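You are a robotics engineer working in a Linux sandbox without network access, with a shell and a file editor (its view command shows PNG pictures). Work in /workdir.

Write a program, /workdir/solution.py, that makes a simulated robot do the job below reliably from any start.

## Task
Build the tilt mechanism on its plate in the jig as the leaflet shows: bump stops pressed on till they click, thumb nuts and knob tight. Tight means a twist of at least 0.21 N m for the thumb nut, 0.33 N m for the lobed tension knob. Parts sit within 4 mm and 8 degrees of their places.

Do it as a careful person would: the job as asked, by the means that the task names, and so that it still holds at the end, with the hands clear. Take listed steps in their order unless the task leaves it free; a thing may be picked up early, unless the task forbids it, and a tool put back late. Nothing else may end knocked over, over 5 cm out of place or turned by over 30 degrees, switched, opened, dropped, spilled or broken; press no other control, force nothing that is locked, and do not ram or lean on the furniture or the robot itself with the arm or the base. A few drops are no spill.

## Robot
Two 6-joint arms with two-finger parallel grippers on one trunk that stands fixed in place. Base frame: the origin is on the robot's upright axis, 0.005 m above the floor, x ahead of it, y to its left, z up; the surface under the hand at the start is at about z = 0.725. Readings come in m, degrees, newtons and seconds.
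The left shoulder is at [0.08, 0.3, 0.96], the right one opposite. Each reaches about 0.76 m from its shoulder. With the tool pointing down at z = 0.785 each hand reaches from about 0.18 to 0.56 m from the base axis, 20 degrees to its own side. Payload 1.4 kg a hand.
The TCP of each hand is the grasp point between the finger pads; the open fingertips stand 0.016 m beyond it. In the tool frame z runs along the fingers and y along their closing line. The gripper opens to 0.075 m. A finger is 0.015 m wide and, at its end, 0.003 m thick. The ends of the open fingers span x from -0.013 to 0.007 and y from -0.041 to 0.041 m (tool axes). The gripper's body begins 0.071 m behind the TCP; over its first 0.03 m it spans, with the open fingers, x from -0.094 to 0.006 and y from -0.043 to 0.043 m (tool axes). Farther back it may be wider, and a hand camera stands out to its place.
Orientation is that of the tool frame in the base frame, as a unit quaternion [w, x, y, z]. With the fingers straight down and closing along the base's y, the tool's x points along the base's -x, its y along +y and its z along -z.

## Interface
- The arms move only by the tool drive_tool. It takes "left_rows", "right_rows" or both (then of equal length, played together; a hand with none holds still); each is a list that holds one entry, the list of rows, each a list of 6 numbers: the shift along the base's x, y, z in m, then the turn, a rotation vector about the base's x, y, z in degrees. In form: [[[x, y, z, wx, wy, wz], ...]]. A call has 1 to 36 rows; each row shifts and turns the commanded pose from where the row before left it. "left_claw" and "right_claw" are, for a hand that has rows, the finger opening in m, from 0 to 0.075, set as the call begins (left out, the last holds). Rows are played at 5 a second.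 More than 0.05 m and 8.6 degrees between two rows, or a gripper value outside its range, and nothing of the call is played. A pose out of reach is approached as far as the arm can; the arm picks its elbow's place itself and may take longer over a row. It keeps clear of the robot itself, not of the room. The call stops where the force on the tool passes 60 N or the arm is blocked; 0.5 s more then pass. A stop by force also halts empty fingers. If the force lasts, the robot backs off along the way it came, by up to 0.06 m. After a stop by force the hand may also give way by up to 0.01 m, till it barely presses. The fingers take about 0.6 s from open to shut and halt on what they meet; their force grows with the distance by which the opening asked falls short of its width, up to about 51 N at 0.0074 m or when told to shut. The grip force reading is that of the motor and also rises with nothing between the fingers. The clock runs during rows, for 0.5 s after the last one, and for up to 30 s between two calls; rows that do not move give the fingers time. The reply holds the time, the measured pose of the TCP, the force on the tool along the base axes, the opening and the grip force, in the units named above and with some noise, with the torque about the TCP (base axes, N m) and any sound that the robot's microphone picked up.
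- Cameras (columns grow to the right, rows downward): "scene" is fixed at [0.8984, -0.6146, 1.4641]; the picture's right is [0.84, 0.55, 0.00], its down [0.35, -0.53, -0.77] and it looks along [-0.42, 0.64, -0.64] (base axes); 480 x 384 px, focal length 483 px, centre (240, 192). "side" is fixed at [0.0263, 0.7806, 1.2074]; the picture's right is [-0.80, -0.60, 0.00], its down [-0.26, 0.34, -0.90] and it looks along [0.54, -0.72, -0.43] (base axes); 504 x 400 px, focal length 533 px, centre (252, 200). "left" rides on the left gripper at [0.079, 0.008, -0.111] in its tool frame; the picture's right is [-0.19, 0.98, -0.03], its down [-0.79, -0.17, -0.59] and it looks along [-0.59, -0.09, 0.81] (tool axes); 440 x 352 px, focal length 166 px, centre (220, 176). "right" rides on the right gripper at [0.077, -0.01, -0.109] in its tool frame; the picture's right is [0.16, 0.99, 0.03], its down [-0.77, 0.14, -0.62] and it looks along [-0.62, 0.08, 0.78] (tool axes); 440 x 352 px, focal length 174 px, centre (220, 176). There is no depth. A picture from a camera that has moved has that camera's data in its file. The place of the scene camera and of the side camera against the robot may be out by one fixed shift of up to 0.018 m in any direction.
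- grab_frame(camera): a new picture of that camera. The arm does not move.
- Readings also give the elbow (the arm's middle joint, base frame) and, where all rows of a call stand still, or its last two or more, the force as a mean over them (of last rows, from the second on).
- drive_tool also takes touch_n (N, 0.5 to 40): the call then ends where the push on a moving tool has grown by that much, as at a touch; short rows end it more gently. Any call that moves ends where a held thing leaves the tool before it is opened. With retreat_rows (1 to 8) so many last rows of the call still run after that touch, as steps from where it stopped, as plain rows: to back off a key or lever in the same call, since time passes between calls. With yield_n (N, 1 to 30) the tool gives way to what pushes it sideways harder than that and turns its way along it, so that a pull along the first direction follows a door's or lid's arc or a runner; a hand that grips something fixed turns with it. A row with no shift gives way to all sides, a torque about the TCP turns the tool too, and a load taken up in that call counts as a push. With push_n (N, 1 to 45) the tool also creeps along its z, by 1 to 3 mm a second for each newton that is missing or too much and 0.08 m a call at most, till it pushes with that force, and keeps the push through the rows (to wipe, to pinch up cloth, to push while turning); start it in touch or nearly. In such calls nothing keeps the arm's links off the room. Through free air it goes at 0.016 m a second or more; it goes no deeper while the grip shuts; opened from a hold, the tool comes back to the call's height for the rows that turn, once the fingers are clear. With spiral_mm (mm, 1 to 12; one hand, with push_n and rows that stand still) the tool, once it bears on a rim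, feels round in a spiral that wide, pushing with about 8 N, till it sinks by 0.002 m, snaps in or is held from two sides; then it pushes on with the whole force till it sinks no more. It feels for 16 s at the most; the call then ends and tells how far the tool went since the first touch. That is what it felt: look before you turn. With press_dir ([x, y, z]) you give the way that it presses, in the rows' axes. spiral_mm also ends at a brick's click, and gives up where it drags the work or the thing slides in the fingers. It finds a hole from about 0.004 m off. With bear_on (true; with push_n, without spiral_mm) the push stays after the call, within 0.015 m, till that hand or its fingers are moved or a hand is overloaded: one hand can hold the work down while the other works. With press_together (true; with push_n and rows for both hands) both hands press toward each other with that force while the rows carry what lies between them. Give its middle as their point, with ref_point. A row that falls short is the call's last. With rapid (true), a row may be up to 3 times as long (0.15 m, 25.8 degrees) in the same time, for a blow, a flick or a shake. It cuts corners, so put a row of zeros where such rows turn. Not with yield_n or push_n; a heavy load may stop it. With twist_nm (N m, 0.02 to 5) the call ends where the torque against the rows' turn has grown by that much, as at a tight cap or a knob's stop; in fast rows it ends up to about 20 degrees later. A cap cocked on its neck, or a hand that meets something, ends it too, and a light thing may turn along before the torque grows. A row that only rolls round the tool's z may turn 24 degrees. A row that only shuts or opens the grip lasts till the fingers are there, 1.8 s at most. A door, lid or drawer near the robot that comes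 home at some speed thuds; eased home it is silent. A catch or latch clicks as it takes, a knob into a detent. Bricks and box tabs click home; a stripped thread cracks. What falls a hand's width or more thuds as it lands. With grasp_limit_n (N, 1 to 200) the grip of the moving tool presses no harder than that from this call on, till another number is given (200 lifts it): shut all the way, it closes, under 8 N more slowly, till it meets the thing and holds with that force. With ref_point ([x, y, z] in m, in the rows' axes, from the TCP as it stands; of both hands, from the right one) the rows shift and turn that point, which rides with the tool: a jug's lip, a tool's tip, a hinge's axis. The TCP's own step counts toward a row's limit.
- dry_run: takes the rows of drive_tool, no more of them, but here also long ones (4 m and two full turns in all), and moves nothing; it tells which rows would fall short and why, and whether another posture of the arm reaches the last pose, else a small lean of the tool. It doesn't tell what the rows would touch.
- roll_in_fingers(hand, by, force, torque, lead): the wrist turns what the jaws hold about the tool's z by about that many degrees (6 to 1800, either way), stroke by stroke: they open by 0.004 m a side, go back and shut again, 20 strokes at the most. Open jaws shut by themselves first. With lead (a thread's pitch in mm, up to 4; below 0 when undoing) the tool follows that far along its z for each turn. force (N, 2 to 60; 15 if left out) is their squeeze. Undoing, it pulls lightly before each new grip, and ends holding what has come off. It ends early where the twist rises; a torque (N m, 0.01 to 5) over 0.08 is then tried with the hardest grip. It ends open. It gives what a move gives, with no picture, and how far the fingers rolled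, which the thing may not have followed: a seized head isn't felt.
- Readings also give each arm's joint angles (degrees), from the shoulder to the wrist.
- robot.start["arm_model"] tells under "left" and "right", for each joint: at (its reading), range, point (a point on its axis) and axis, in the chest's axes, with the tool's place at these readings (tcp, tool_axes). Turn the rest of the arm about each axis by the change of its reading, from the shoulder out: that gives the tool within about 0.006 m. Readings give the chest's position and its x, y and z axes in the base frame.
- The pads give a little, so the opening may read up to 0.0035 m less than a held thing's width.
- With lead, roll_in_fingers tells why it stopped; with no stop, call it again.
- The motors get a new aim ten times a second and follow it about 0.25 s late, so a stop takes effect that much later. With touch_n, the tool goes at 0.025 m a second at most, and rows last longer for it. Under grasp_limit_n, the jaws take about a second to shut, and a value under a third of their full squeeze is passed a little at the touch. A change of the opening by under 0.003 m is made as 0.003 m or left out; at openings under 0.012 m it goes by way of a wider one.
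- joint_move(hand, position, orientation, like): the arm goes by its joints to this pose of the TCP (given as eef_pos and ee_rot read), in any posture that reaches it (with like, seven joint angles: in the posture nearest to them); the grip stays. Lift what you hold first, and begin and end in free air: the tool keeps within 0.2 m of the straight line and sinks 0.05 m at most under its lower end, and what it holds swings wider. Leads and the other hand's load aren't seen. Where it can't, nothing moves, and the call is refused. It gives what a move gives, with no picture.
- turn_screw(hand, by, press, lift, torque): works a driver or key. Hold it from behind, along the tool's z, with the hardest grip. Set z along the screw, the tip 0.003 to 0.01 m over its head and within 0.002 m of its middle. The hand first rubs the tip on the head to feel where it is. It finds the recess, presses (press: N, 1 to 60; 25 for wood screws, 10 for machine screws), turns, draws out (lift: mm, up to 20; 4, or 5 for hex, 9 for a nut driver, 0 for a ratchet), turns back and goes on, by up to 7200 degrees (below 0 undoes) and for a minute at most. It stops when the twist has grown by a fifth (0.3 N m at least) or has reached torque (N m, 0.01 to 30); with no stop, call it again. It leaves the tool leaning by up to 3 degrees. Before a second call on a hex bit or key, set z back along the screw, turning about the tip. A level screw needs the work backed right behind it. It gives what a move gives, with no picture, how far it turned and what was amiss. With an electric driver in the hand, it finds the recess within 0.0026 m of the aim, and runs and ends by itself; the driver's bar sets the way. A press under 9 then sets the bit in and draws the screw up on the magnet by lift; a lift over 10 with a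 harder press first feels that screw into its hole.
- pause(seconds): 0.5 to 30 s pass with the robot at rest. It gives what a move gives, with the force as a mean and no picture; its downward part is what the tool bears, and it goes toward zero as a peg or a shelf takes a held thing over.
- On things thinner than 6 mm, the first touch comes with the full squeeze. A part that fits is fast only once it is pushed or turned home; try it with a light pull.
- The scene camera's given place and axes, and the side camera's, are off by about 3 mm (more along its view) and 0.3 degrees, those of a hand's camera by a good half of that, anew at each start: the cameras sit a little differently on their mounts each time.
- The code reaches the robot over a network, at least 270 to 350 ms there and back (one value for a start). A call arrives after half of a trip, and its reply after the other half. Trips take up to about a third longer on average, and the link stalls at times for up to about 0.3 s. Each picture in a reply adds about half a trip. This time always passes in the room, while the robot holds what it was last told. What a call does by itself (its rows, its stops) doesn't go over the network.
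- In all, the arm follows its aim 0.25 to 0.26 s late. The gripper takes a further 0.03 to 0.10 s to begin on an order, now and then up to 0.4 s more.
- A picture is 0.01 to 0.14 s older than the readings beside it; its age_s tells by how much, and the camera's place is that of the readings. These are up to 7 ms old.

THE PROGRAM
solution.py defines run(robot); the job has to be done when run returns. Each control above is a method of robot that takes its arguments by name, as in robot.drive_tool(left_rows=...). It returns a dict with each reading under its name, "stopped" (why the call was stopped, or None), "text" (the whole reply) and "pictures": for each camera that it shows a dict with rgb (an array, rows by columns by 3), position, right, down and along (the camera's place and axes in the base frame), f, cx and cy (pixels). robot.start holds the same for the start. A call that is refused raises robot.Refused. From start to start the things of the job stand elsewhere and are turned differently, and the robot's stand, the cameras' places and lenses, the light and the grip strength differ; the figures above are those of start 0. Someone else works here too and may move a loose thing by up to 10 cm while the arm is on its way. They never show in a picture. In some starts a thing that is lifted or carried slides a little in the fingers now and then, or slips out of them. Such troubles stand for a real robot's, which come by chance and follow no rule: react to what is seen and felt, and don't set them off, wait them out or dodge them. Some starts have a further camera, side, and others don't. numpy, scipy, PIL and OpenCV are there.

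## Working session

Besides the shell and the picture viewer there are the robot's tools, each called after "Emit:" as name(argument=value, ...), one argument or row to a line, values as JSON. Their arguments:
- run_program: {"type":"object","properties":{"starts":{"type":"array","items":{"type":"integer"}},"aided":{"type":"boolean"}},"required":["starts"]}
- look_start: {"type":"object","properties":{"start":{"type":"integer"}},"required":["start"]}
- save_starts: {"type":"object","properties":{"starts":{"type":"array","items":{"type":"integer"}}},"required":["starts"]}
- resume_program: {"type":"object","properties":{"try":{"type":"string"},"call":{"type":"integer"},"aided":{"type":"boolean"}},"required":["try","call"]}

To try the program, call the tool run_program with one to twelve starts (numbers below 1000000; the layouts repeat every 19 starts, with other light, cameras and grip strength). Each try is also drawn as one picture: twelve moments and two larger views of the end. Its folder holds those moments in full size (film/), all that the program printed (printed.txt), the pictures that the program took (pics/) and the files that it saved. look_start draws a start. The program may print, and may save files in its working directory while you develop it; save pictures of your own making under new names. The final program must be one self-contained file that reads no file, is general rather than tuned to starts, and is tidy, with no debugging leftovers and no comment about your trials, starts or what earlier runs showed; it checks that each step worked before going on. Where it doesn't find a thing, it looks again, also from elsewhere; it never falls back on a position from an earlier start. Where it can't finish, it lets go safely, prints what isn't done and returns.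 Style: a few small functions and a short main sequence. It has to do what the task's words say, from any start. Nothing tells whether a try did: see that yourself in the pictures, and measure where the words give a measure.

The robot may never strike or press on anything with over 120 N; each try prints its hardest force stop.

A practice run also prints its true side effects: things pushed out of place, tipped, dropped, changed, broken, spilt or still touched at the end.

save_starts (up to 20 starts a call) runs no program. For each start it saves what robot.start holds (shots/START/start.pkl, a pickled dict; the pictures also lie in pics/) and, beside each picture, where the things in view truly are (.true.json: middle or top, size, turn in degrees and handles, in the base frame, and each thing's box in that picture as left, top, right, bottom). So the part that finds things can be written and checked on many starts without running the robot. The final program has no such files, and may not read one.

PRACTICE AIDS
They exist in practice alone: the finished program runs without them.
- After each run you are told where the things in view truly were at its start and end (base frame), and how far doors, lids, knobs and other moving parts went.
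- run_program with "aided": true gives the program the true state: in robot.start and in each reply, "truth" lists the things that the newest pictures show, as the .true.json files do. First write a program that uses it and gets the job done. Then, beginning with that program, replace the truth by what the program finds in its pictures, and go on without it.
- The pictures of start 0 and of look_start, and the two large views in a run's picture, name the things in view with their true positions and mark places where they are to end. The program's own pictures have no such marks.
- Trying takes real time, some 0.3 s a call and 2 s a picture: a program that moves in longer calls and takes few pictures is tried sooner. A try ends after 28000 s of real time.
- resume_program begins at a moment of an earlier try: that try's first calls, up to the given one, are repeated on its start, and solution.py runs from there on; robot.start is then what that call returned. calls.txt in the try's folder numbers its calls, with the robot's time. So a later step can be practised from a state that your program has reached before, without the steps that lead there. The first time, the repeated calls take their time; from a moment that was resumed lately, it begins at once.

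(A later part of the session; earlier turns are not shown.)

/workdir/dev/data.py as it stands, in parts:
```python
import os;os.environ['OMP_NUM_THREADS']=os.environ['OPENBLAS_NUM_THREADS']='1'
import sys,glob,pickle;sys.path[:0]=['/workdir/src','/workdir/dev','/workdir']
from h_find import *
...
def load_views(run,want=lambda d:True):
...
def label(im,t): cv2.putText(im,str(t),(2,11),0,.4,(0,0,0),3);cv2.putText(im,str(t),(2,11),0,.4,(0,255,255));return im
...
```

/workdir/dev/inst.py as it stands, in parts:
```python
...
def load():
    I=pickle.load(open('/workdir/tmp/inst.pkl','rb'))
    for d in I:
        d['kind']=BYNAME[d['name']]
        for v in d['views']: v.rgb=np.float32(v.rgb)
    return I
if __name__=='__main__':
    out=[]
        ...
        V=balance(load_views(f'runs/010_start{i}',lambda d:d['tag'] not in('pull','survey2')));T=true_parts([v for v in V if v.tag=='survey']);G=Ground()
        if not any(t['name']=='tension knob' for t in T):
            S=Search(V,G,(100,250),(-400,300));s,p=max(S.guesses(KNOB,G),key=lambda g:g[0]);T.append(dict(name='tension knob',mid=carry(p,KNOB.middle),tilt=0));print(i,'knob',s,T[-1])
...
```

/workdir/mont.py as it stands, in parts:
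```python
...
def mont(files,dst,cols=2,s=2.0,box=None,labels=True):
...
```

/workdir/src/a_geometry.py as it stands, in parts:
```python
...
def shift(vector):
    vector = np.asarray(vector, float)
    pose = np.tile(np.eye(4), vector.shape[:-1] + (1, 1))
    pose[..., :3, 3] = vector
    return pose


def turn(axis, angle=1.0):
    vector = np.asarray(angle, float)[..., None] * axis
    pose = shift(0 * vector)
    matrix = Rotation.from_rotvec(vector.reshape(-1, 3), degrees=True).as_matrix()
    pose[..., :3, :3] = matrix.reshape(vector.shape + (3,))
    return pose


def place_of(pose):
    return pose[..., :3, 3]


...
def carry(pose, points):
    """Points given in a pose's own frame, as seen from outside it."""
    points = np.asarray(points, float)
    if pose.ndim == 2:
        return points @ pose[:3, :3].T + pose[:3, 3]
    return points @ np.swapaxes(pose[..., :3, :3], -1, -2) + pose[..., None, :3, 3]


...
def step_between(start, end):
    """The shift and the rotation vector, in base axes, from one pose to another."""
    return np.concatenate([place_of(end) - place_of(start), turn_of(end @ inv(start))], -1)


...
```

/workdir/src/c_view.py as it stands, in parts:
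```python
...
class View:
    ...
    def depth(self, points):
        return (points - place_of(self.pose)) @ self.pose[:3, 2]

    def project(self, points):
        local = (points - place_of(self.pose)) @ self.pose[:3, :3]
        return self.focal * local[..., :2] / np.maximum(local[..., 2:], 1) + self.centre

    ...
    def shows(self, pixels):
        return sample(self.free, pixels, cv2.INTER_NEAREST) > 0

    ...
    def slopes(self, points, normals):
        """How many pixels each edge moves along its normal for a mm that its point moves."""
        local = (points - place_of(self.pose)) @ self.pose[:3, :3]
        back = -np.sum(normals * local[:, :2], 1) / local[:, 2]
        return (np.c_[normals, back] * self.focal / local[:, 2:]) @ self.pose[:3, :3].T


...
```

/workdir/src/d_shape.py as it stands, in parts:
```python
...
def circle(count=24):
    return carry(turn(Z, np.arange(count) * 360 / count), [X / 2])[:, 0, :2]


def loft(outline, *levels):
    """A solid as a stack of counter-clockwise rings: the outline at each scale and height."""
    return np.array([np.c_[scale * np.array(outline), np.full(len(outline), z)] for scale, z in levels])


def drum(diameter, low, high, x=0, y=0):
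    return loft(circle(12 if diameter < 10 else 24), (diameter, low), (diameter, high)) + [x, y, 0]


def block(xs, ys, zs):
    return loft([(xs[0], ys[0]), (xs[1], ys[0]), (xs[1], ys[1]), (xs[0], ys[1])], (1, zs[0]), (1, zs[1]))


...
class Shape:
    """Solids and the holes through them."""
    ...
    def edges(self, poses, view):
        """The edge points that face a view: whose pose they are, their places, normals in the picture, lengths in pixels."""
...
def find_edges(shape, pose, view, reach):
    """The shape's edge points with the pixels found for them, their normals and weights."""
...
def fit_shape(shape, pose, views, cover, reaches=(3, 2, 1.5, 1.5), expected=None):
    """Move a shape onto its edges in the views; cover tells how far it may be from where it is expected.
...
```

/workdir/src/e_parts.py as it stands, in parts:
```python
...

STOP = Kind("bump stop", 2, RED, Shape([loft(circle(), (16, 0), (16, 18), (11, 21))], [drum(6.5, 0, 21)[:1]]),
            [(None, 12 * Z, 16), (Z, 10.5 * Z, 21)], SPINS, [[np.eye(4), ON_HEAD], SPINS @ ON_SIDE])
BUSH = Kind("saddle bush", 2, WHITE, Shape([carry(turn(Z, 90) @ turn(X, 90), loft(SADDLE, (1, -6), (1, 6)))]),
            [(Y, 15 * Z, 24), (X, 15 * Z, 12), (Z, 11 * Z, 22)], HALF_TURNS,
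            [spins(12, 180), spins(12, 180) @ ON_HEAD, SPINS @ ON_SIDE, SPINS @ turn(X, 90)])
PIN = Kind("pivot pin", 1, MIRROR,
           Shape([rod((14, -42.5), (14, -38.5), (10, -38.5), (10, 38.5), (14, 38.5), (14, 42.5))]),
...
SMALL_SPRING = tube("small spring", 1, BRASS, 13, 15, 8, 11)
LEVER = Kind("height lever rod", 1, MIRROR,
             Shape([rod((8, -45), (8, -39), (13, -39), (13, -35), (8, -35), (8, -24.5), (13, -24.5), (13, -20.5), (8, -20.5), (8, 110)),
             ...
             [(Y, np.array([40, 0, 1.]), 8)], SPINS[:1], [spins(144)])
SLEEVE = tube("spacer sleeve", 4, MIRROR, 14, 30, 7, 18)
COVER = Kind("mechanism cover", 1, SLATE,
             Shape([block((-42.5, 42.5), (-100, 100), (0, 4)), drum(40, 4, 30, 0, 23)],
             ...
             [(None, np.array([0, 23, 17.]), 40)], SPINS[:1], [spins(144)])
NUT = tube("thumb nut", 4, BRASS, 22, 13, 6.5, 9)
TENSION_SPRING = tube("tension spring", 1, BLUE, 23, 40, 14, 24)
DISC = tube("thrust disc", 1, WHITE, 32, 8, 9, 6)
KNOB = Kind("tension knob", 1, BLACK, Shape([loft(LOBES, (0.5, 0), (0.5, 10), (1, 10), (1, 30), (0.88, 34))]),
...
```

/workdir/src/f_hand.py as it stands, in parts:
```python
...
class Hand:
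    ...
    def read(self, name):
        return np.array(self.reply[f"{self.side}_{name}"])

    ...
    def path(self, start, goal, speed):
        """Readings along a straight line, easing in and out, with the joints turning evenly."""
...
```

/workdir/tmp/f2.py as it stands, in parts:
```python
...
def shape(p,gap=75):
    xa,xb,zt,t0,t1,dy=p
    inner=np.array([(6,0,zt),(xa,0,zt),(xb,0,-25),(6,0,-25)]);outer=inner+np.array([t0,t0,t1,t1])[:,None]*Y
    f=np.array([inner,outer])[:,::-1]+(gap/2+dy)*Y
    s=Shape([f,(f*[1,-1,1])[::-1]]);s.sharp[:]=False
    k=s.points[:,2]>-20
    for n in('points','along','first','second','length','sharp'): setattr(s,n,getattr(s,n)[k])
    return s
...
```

View /workdir/tmp/a.png

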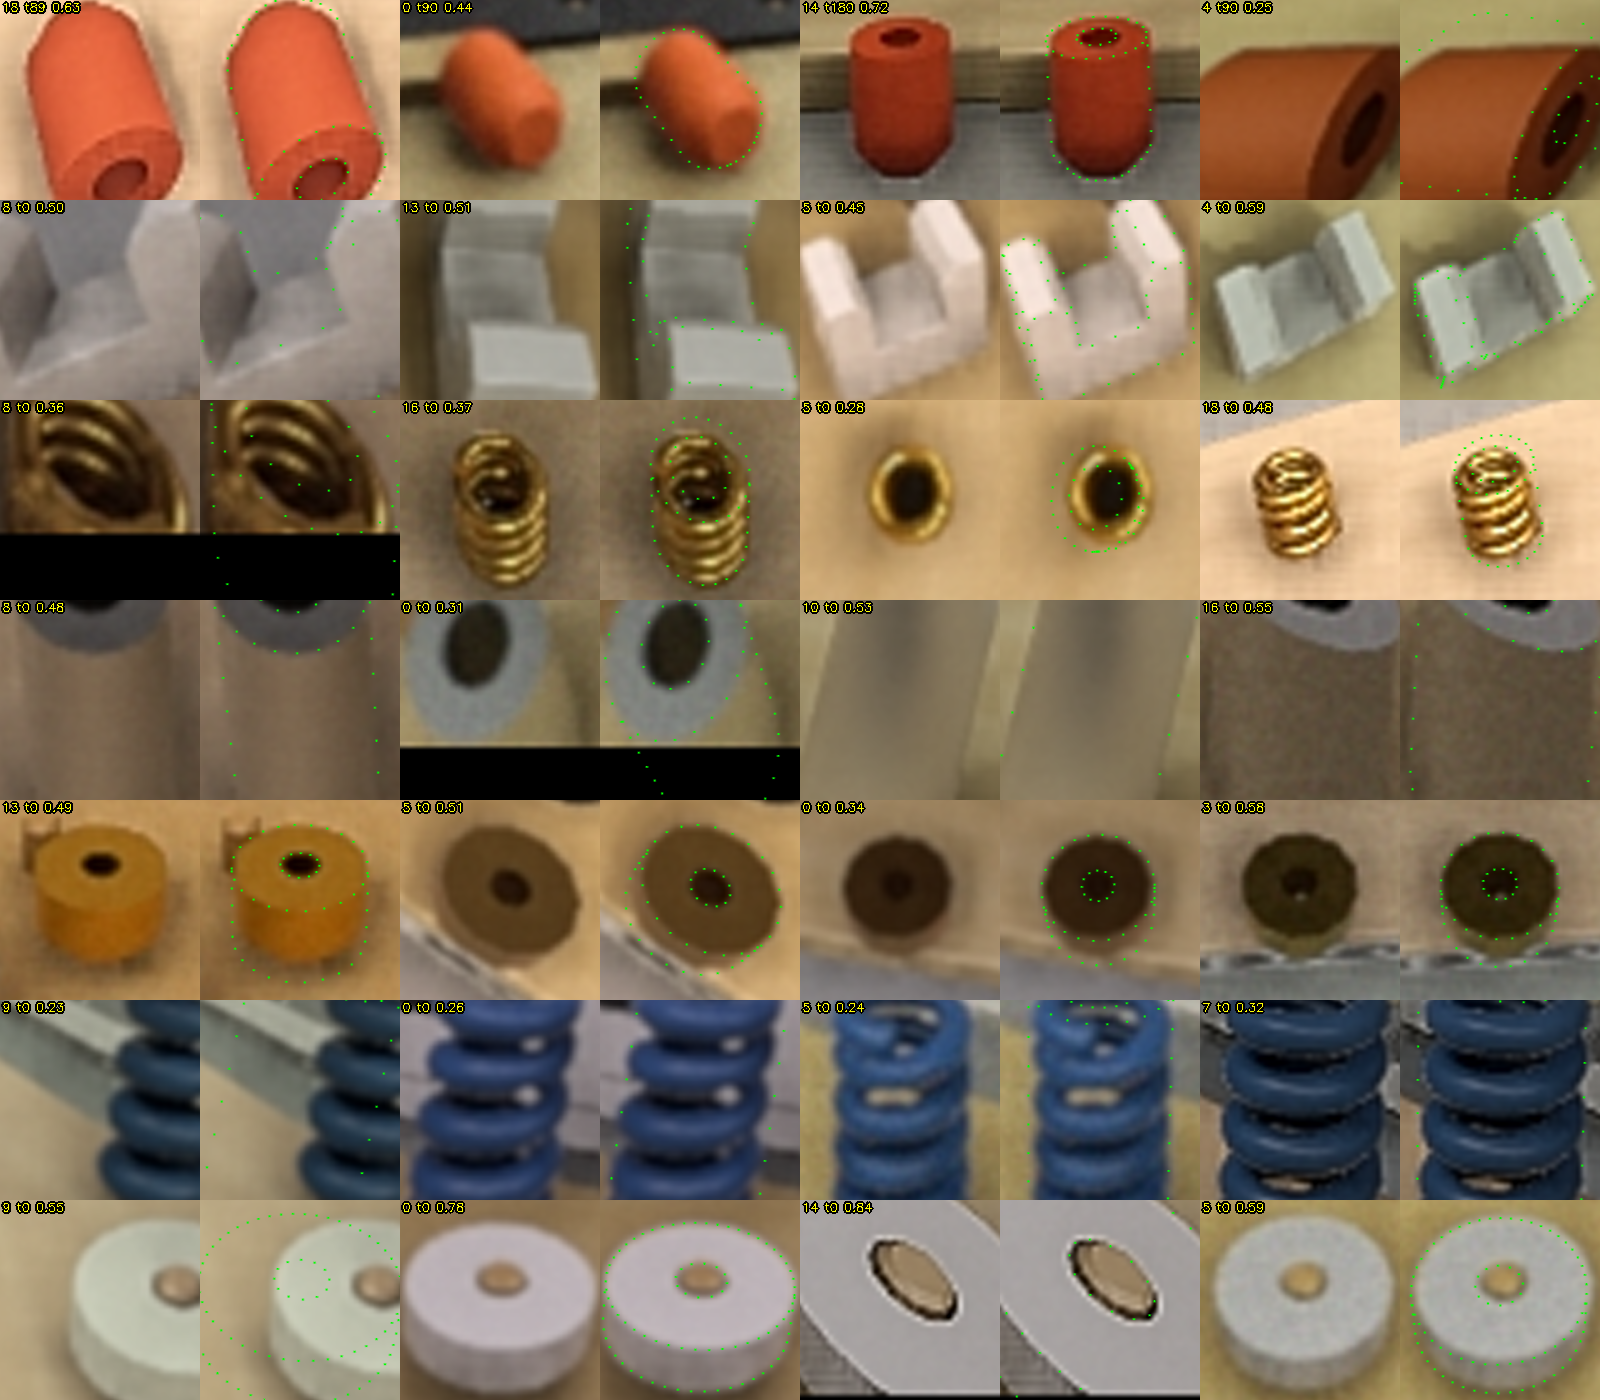

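```bash
cd /workdir && cat > tmp/o1.py <<'E'
import sys;sys.path[:0]=['/workdir/dev']
from inst import *
def zoom(v,m,size,px,marks=()):
    r=size*v.focal/v.depth(m)/2;K=px/(2*r);c=v.project(m);M=np.float32([[K,0,px/2-c[0]*K],[0,K,px/2-c[1]*K]])
    im=cv2.warpAffine(np.uint8(v.rgb[...,::-1]),M,(px,px),flags=cv2.INTER_CUBIC)
    for pts in marks:
        for q in (v.project(pts)-c)*K+px/2: cv2.circle(im,tuple((q*8).round().astype(int)),7,(0,255,0),-1,cv2.LINE_AA,3)
    return im[::-1,::-1].copy()
if __name__=='__main__':
    I=load();ims=[];C=np.diag([3,3,1,3,3,10.])**2
    px=int(sys.argv[1]);n=int(sys.argv[2])
    for nm in sys.argv[3:]:
        L=[(d,v) for d in I if nm in d['name'] for v in d['views'][:3] if v.shows(v.project(carry(d['pose'],d['kind'].shape.corners))).all()];L.sort(key=lambda e:e[1].depth(e[0]['t']['mid'])/e[1].focal)
        for d,v in L[:n]:
            k=d['kind'];p,w,a=fit_shape(k.shape,d['pose'],d['views'][:4],C);m=carry(p,k.middle);size=1.5*norm(np.ptp(k.shape.corners,axis=0)) if k not in(COVER,LEVER) else 250
            ims+=[label(zoom(v,m,size,px),'%d t%s %.2f'%(d['start'],d['t'].get('tilt'),a)),zoom(v,m,size,px,[k.shape.edges(p[None],v)[1]])]
    mont(ims,'tmp/a.png',max(2,1700//px//2*2),1)
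E
python tmp/o1.py 200 8 thumb small knob pivot
```

```text
(no output)
```

View /workdir/tmp/a.png

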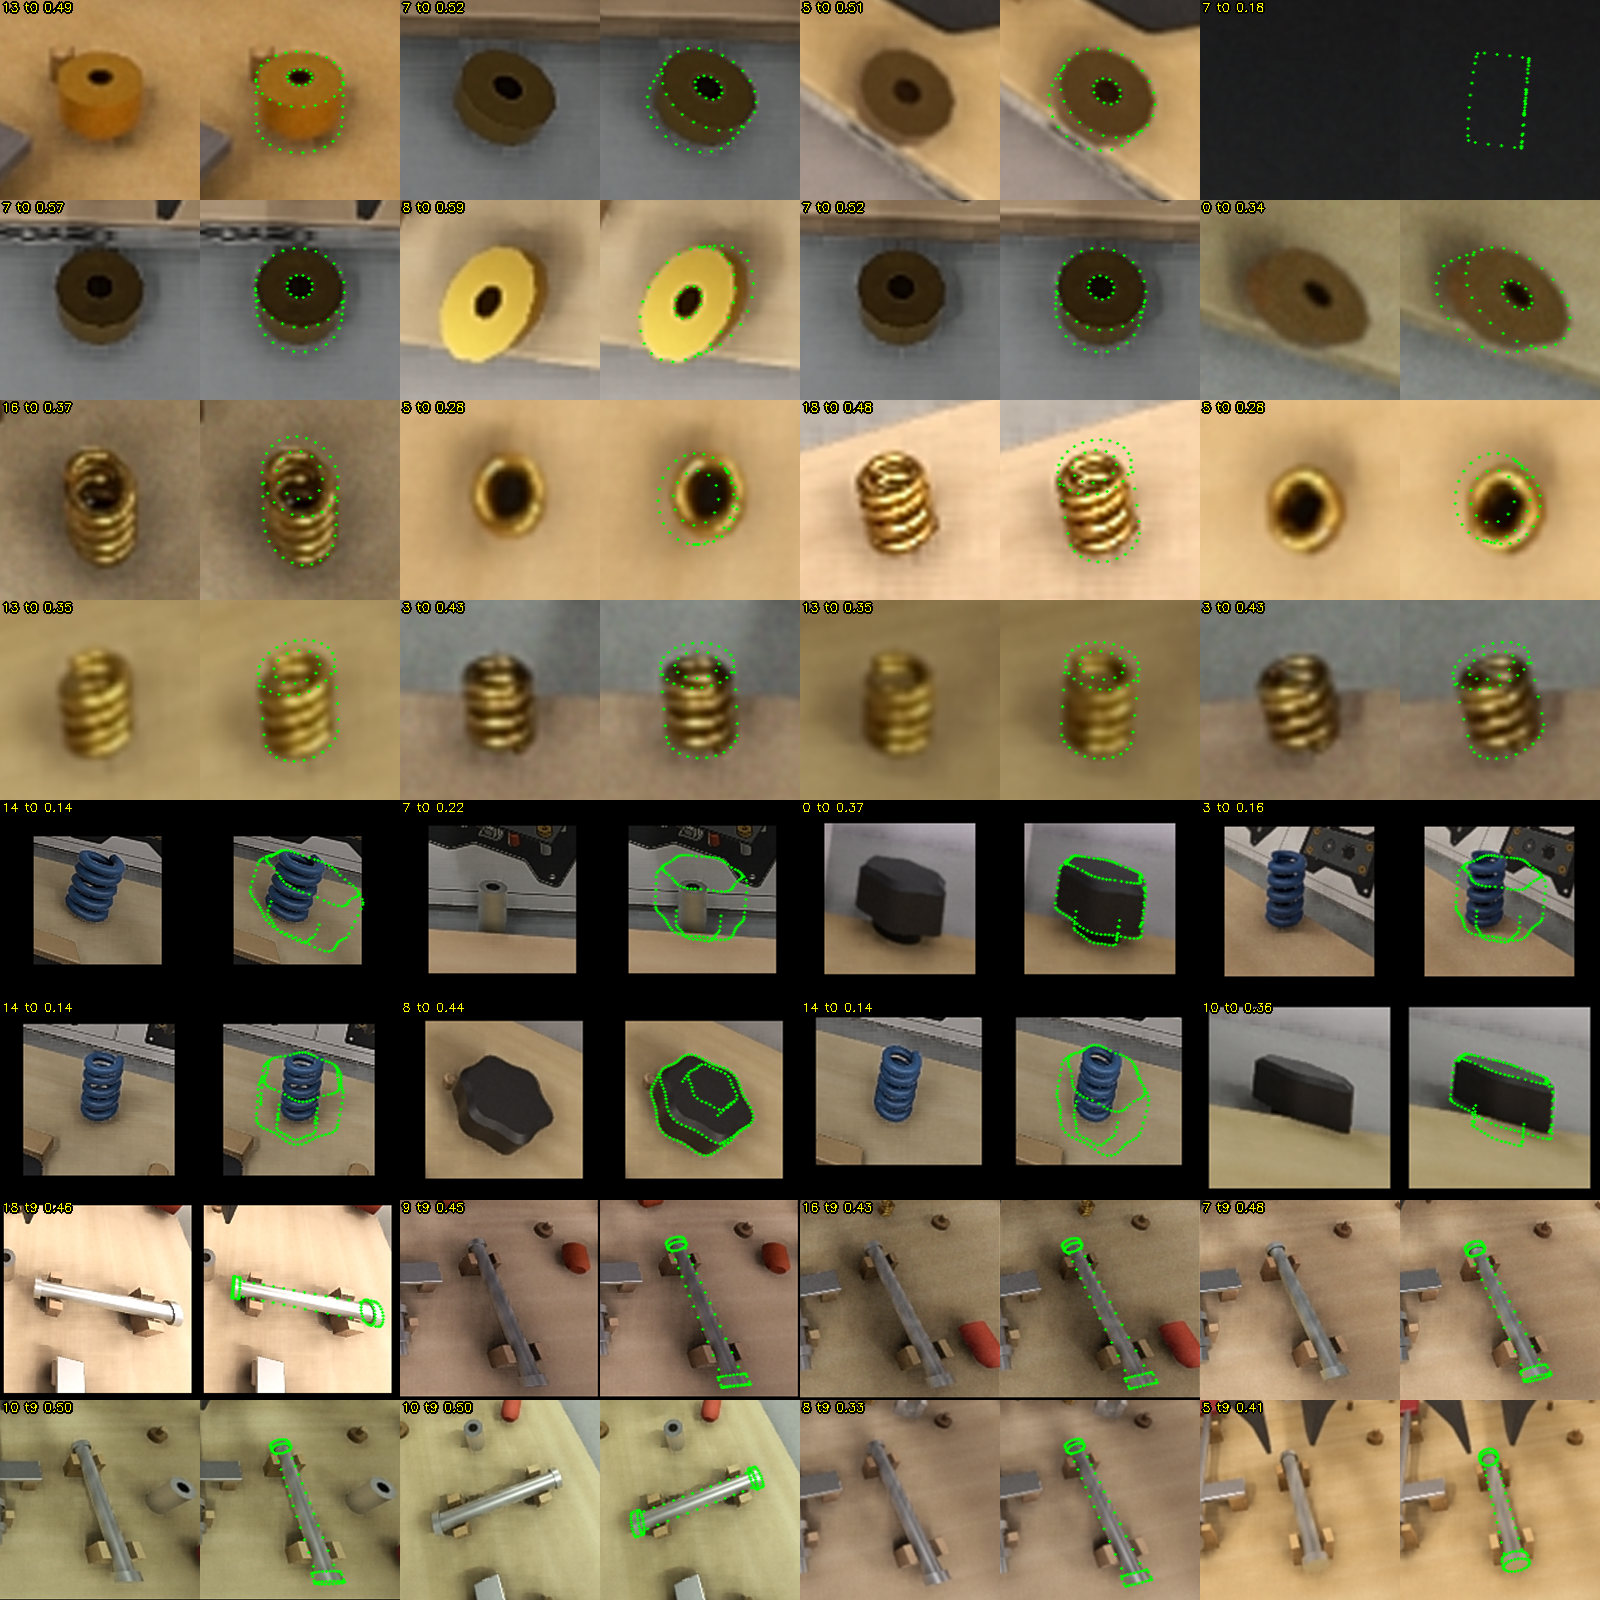

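```bash
cd /workdir && cat > tmp/p1.py <<'E'
import sys;sys.path[:0]=['/workdir/dev','/workdir/tmp']
from inst import *
from o1 import zoom
def lobes(d,a): return circle(36)*(d+a*np.cos(np.arange(36)*np.pi/3))[:,None]
M={
'bump stop':(dict(d=16,h1=17,d2=10,h=21,hole=6.5),lambda d,h1,d2,h,hole:Shape([loft(circle(),(d,0),(d,h1),(d2,h))],[drum(hole,0,21)[:1]])),
'saddle bush':(dict(w=12,t=6,h=22,a=7.3,b=5.3,c=19,e=11),lambda w,t,h,a,b,c,e:Shape([carry(turn(Z,90)@turn(X,90),loft([(-w,0),(w,0),(w,h),(a,h),(b,c),(b,e),(-b,e),(-b,c),(-a,h),(-w,h)],(1,-t),(1,t)))])),
'thumb nut':(dict(d=22,lo=2,h=13,hole=6.5),lambda d,lo,h,hole:Shape([drum(d,lo,h)],[drum(hole,lo,h)])),
'small spring':(dict(d=13,lo=0.5,h=14,hole=8),lambda d,lo,h,hole:Shape([drum(d,lo,h)],[drum(hole,lo,h)])),
'spacer sleeve':(dict(d=14,lo=0,h=30,hole=7),lambda d,lo,h,hole:Shape([drum(d,lo,h)],[drum(hole,lo,h)])),
'tension spring':(dict(d=23,lo=0,h=39,hole=14),lambda d,lo,h,hole:Shape([drum(d,lo,h)],[drum(hole,lo,h)])),
'thrust disc':(dict(d=32,lo=0,h=8,hole=9),lambda d,lo,h,hole:Shape([drum(d,lo,h)],[drum(hole,lo,h)])),
'pivot pin':(dict(D=14,d=10,L=42,l=38.5),lambda D,d,L,l:Shape([rod((D,-L),(D,-l),(d,-l),(d,l),(D,l),(D,L))])),
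'tension knob':(dict(d=45.5,a=3.2,hub=23,h0=10,h1=30,k=.88,h=34),lambda d,a,hub,h0,h1,k,h:Shape([drum(hub,0,h0),loft(lobes(d,a),(1,h0),(1,h1),(k,h))])),
'mechanism cover':(dict(w=42,L=98.5,t=4,D=40,h=30,y=23,d=30,hs=7.5,hl=9.5),lambda w,L,t,D,h,y,d,hs,hl:Shape([block((-w,w),(-L,L),(0,t)),drum(D,t,h,0,y)],[drum(hs,0,t,x,v-4) for x,v in STUDS]+[drum(hl,0,t,0,-36),drum(d,t,h,0,y)])),
'height lever rod':(dict(d=8,D=13,a=-45,b=-39,c=-35,e=-24.5,f=-20.5,g=110,tw=7,tx=0,ty=-34,tz=1.5,pe=140,pw=11,pz=4),lambda d,D,a,b,c,e,f,g,tw,tx,ty,tz,pe,pw,pz:Shape([rod((d,a),(d,b),(D,b),(D,c),(d,c),(d,e),(D,e),(D,f),(d,f),(d,g)),block((tx-tw,tx+tw),(ty,-4),(-tz,tz)),block((g,pe),(-pw,pw),(-pz,pz))])),
}
I=load()
for nm in sys.argv[1:]:
    name=[n for n in M if nm in n][0];p0,make=M[name];p=np.array(list(p0.values()),float)
    L=[d for d in I if d['name']==name and (d['t'].get('tilt',0)%90 in(0,1,89) or 'pivot' in name or 'lever' in name) and not('knob' in name and d['start'] in(3,7,14))]
    C=np.diag([3,3,.4,1,1,10.])**2
    for d in L:
        if 'pivot' in name or 'lever' in name: C=np.diag([2,1,.5,5,.5,1.])**2
        elif 'disc' not in name:
            c=carry(d['pose'],d['kind'].shape.corners);z=c[:,2].min();d['pose']=shift((min([0,-12,12],key=lambda f:abs(f-z))-z)*Z)@d['pose']
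        if 'cover' in name:
            ps=[shift(d['t']['mid']*[1,1,0]+12*Z)@turn(Z,d['t']['yawj']+a) for a in(90,-90)];d['pose']=max(ps,key=lambda q:fit_shape(COVER.shape,q,d['views'],C,(5,3,2))[2])
        d['pose0']=d['pose']
    for it in range(4):
        S=make(*p);J=np.array([(make(*(p+1e-6*e)).points-S.points)/1e-6 if len(make(*(p+1e-6*e)).points)==len(S.points) else 0*S.points for e in np.eye(len(p))]);A=np.eye(len(p));b=np.zeros(len(p));ag=[]
        for d in L:
            d['pose'],w,a=fit_shape(S,d['pose'],d['views'][:5],C,expected=d['pose0']);ag.append(a);H=np.zeros((6+len(p),)*2);g=np.zeros(6+len(p))
            for v in d['views'][:5]:
                pts,px,n,sh,cl=find_edges(S,d['pose'],v,2)
                if not len(pts): continue
                idx=np.array([norm(S.points-q,axis=1).argmin() for q in carry(inv(d['pose']),pts)]);miss=np.sum((v.project(pts)-px)*n,1);sl=v.slopes(pts,n)
                K=np.c_[sl,np.radians(np.cross(pts-place_of(d['pose']),sl)),np.einsum('knj,nj->nk',J[:,idx]@d['pose'][:3,:3].T,sl)];tr=sh*cl/(.25+miss**2);H+=K.T@(K*tr[:,None]);g+=K.T@(tr*miss)
            H[:6,:6]+=inv(C);g[:6]+=inv(C)@step_between(d['pose0'],d['pose']);Q=H[6:,:6]@inv(H[:6,:6]);A+=H[6:,6:]-Q@H[:6,6:];b+=g[6:]-Q@g[:6]
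        p=p-1.5*np.linalg.solve(A,b)
    print(name,len(L),'agree %.2f'%np.median(ag),dict(zip(p0,p.round(2).tolist())),'mean off',np.median([step_between(d['pose0'],d['pose']) for d in L],0))
    pickle.dump((p,[(d['start'],d['pose']) for d in L]),open('tmp/fit_%s.pkl'%nm,'wb'))
    if 'cover' in name or 'lever' in name or 'knob' in name:
        ims=[]
        for d in L[:6]:
            v=d['views'][0];m=carry(d['pose'],d['kind'].middle);ims.append(zoom(v,m,80 if 'knob' in name else 240,560,[S.edges(d['pose'][None],v)[1]]))
        mont(ims,'tmp/%s.png'%nm,3,1)
E
(python tmp/p1.py bump saddle thumb small spacer 'tension spring' > tmp/o1.txt 2>&1 &  python tmp/p1.py thrust pivot knob cover lever; wait; cat tmp/o1.txt)
```

```text
thrust disc 12 agree 0.81 {'d': 32.3, 'lo': 0.33, 'h': 8.25, 'hole': 9.19} mean off [-1.81 -0.19 -0.02 -0.1  -0.31 -0.31]
pivot pin 12 agree 0.50 {'D': 13.81, 'd': 9.81, 'L': 41.98, 'l': 37.95} mean off [-1.18 -0.05 -0.13 -0.46 -0.   -0.03]
tension knob 9 agree 0.39 {'d': 44.4, 'a': 3.19, 'hub': 26.75, 'h0': 7.45, 'h1': 26.62, 'k': 0.86, 'h': 31.26} mean off [-0.23 -0.77  1.    0.03 -0.4  -0.63]
mechanism cover 11 agree 0.39 {'w': 41.97, 'L': 98.98, 't': 3.26, 'D': 38.23, 'h': 29.73, 'y': 22.93, 'd': 29.5, 'hs': 7.43, 'hl': 9.28} mean off [-2.08 -1.98  0.56  0.01 -0.12  0.2 ]
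height lever rod 12 agree 0.51 {'d': 7.75, 'D': 13.67, 'a': -44.92, 'b': -38.96, 'c': -34.77, 'e': -25.02, 'f': -20.86, 'g': 106.9, 'tw': 7.05, 'tx': 0.0, 'ty': -33.9, 'tz': 0.22, 'pe': 139.13, 'pw': 10.38, 'pz': 3.17} mean off [-0.3   0.24  0.07 -2.03  0.01  0.03]
bump stop 22 agree 0.67 {'d': 15.92, 'h1': 16.93, 'd2': 9.78, 'h': 20.98, 'hole': 6.62} mean off [-1.94  0.15  0.01 -0.08 -0.07  0.93]
saddle bush 23 agree 0.58 {'w': 11.99, 't': 5.98, 'h': 21.79, 'a': 7.12, 'b': 5.46, 'c': 18.25, 'e': 9.52} mean off [-1.82 -0.32  0.12 -0.14 -0.48  1.02]
thumb nut 24 agree 0.68 {'d': 21.5, 'lo': 4.07, 'h': 12.94, 'hole': 5.99} mean off [-2.32 -1.43  0.    0.07 -0.25 -0.12]
small spring 12 agree 0.50 {'d': 11.97, 'lo': 1.26, 'h': 14.07, 'hole': 8.58} mean off [-0.58  0.15  0.09 -0.14  0.32 -1.06]
spacer sleeve 48 agree 0.57 {'d': 13.97, 'lo': 0.12, 'h': 30.16, 'hole': 6.42} mean off [-1.18 -0.35 -0.02  0.02 -0.15 -0.6 ]
tension spring 12 agree 0.40 {'d': 21.4, 'lo': 1.85, 'h': 38.87, 'hole': 14.57} mean off [-0.52 -1.27  0.12  0.05 -0.22  1.39]
```

View /workdir/tmp/cover.png

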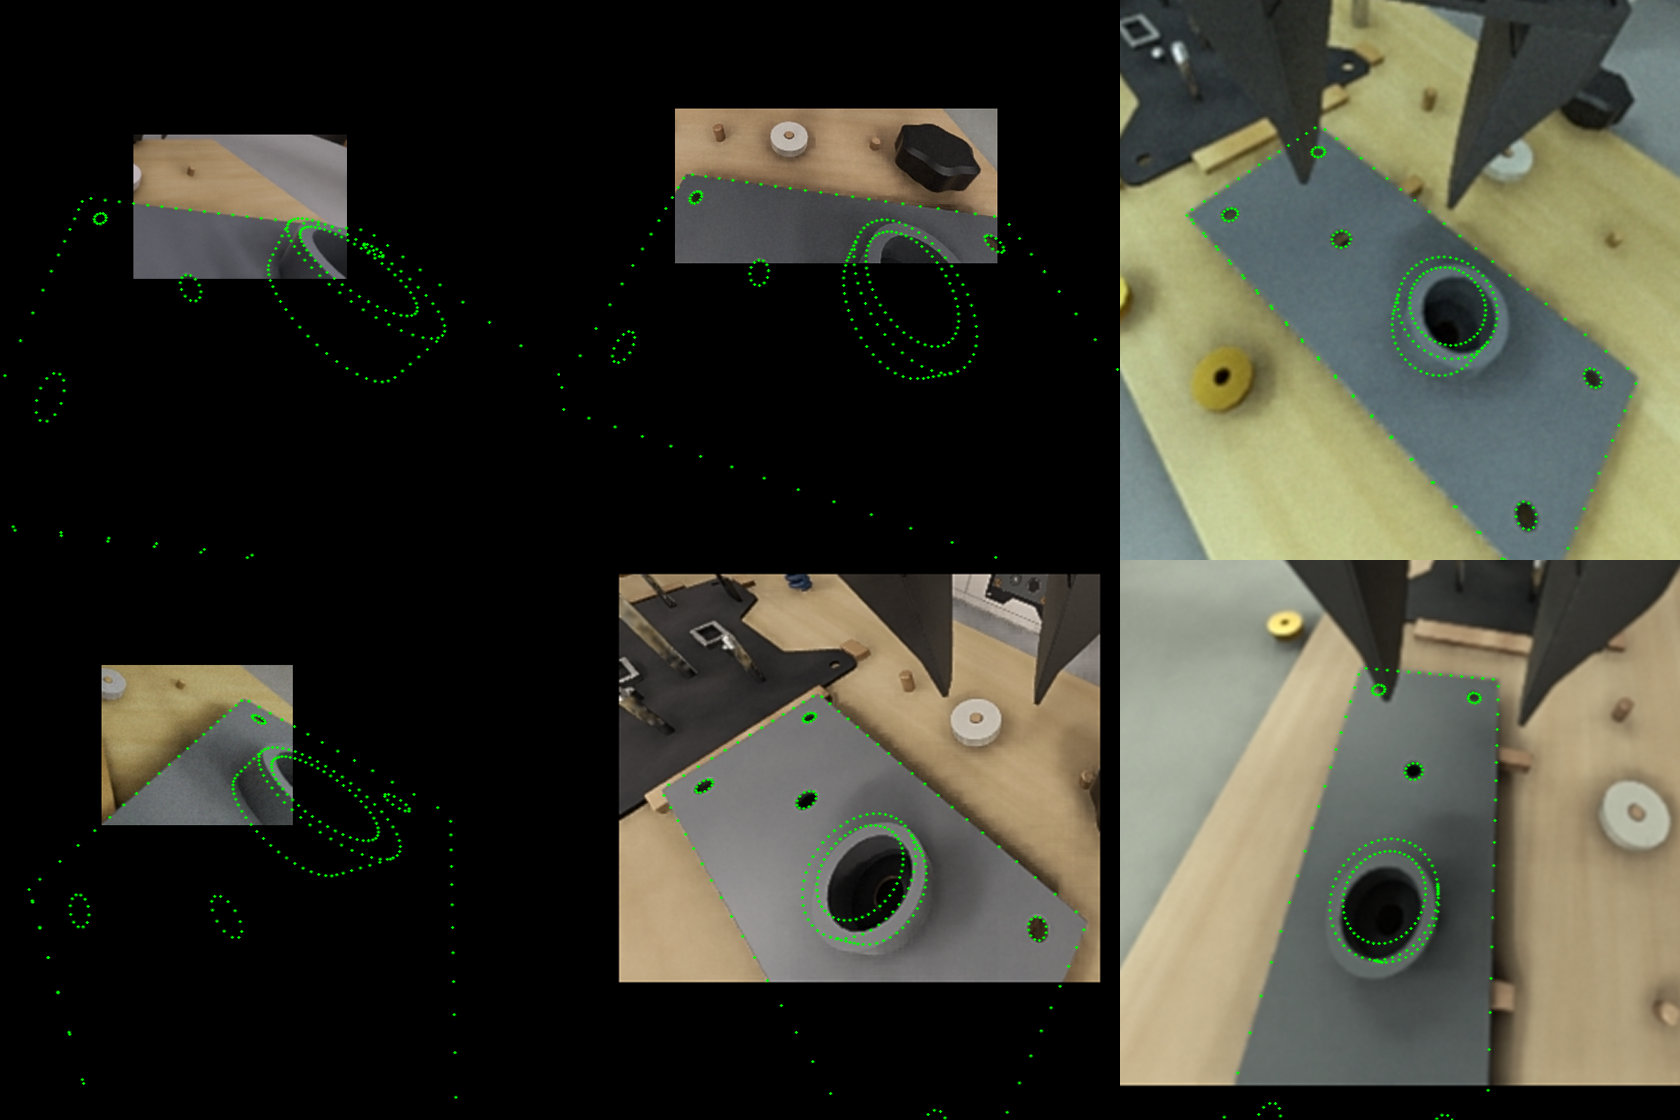

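View /workdir/tmp/lever.png

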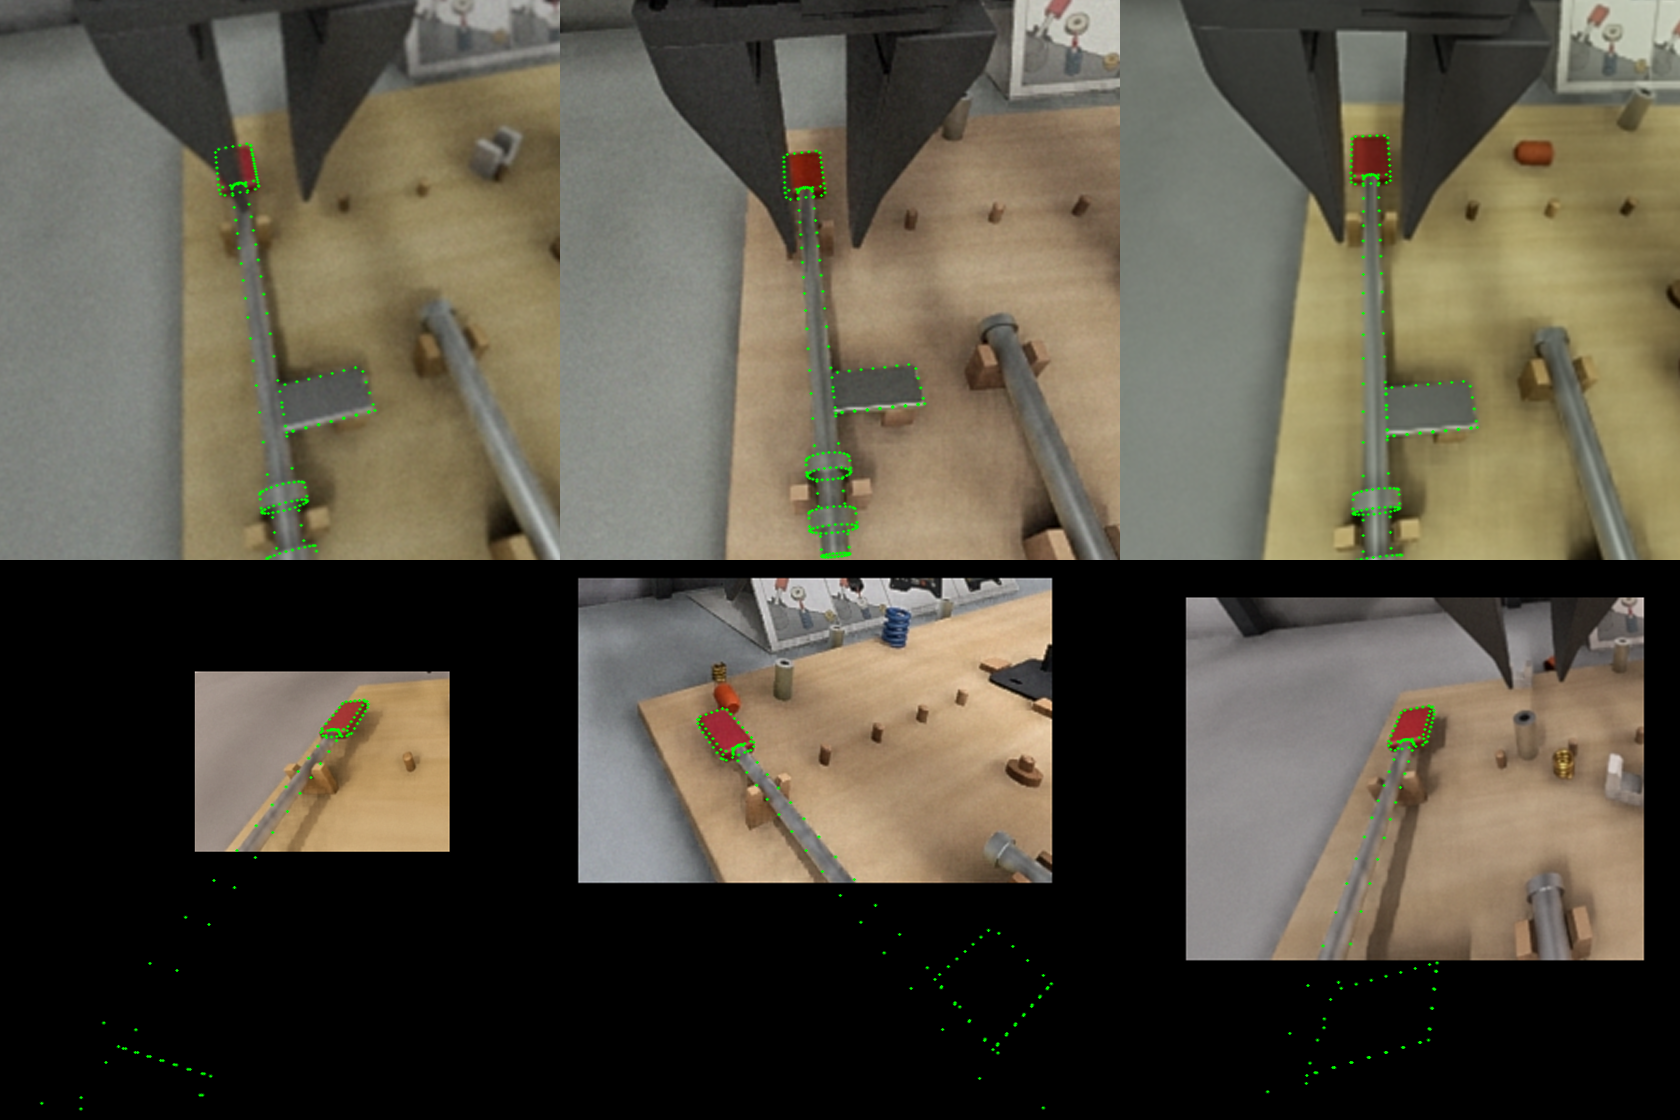

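```bash
cd /workdir && python - <<'E'
s=open('tmp/p1.py').read()
s=s.replace("w=42,L=98.5,t=4,D=40,h=30,y=23,d=30","w=42,L=99,t=3.5,D=38,h=30,y=26.5,d=27")
s=s.replace("d=45.5,a=3.2,hub=23,h0=10,h1=30,k=.88,h=34","d=44.4,a=3.2,hub=26,h0=8,h1=28,k=.86,h=32")
s=s.replace("tz=1.5,pe=140,pw=11,pz=4),lambda d,D,a,b,c,e,f,g,tw,tx,ty,tz,pe,pw,pz","tz=-1,tZ=2,pe=139,pw=10.5,pz=3),lambda d,D,a,b,c,e,f,g,tw,tx,ty,tz,tZ,pe,pw,pz").replace("(-tz,tz)","(tz,tZ)").replace("g=110","g=107").replace("C=np.diag([2,1,.5,5,.5,1.])","C=np.diag([2,1,.5,1,.5,1.])")
s=s.replace("v=d['views'][0];m=carry","v=d['views'][2];m=carry")
open('tmp/p1.py','w').write(s)
E
(python tmp/p1.py cover > tmp/o1.txt 2>&1 &  python tmp/p1.py knob lever; wait; cat tmp/o1.txt)
```

```text
tension knob 9 agree 0.40 {'d': 44.29, 'a': 3.24, 'hub': 28.24, 'h0': 6.68, 'h1': 25.76, 'k': 0.84, 'h': 30.97} mean off [-0.   -0.99  1.11 -0.17 -0.54 -0.76]
height lever rod 12 agree 0.54 {'d': 7.79, 'D': 13.77, 'a': -44.99, 'b': -39.02, 'c': -34.87, 'e': -25.11, 'f': -20.95, 'g': 105.68, 'tw': 7.1, 'tx': -0.32, 'ty': -33.91, 'tz': 1.46, 'tZ': 1.65, 'pe': 139.26, 'pw': 10.3, 'pz': 2.96} mean off [-0.17  0.27 -0.15  0.01 -0.06  0.04]
mechanism cover 11 agree 0.60 {'w': 41.94, 'L': 98.97, 't': 3.36, 'D': 38.25, 'h': 29.54, 'y': 28.07, 'd': 28.49, 'hs': 7.45, 'hl': 9.27} mean off [-2.11 -1.9   0.53 -0.04  0.03  0.21]
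```

View /workdir/tmp/knob.png

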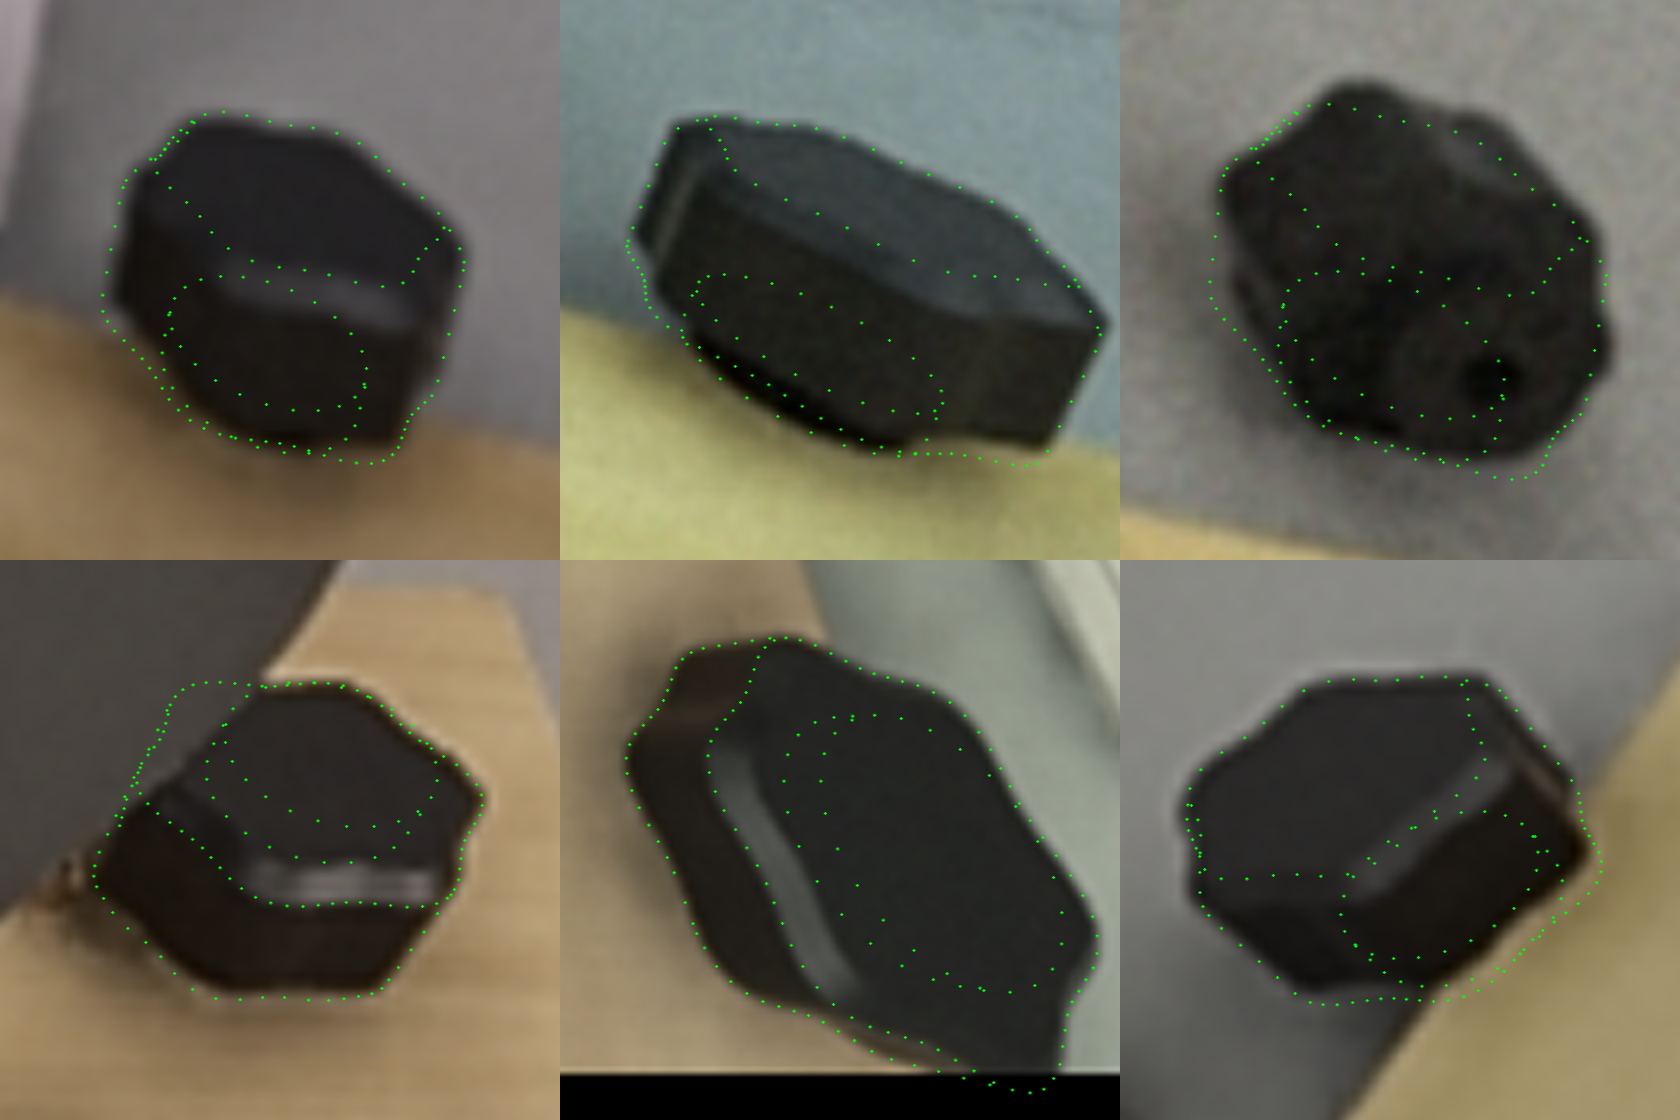

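```bash
cd /workdir && python - <<'E'
s=open('tmp/p1.py').read()
s=s.replace("d['start'] in(3,7,14)","d['start'] in(3,7,14,5,13,10)").replace("d=44.4,a=3.2,hub=26,h0=8,h1=28,k=.86,h=32","d=44.4,a=3.2,hub=24,h0=12,h1=30,k=.86,h=34").replace("range(4):\n        S=","range(7):\n        S=")
s=s.replace("Shape([drum(hub,0,h0),loft(lobes(d,a),(1,h0),(1,h1),(k,h))])","Shape([loft(lobes(d,a),(1,h0),(1,h1),(k,h))])")
s=s.replace("C=np.diag([3,3,.4,1,1,10.])**2","C=np.diag([3,3,.1 if 'knob' in name else .4,.5,.5,10.])**2")
open('tmp/p1.py','w').write(s)
E
python tmp/p1.py knob; python - <<'E'
import sys;sys.path[:0]=['/workdir/dev','/workdir/tmp']
from inst import *
from o1 import zoom
ims=[]
for i in (3,7,14):
    V=load_views(f'runs/010_start{i}',lambda d:d['tag']=='survey' and d['side']=='right')
    ims+=[np.uint8(V[k].rgb[::-1,::-1,::-1]).copy() for k in(4,5,7,8)]
mont(ims,'tmp/a.png',4,1)
E
```

```text
tension knob 6 agree 0.52 {'d': 44.8, 'a': 3.07, 'hub': 24.0, 'h0': 8.77, 'h1': 28.09, 'k': 0.8, 'h': 32.19} mean off [ 0.11 -0.69  0.13  0.01 -0.14 -0.36]
```

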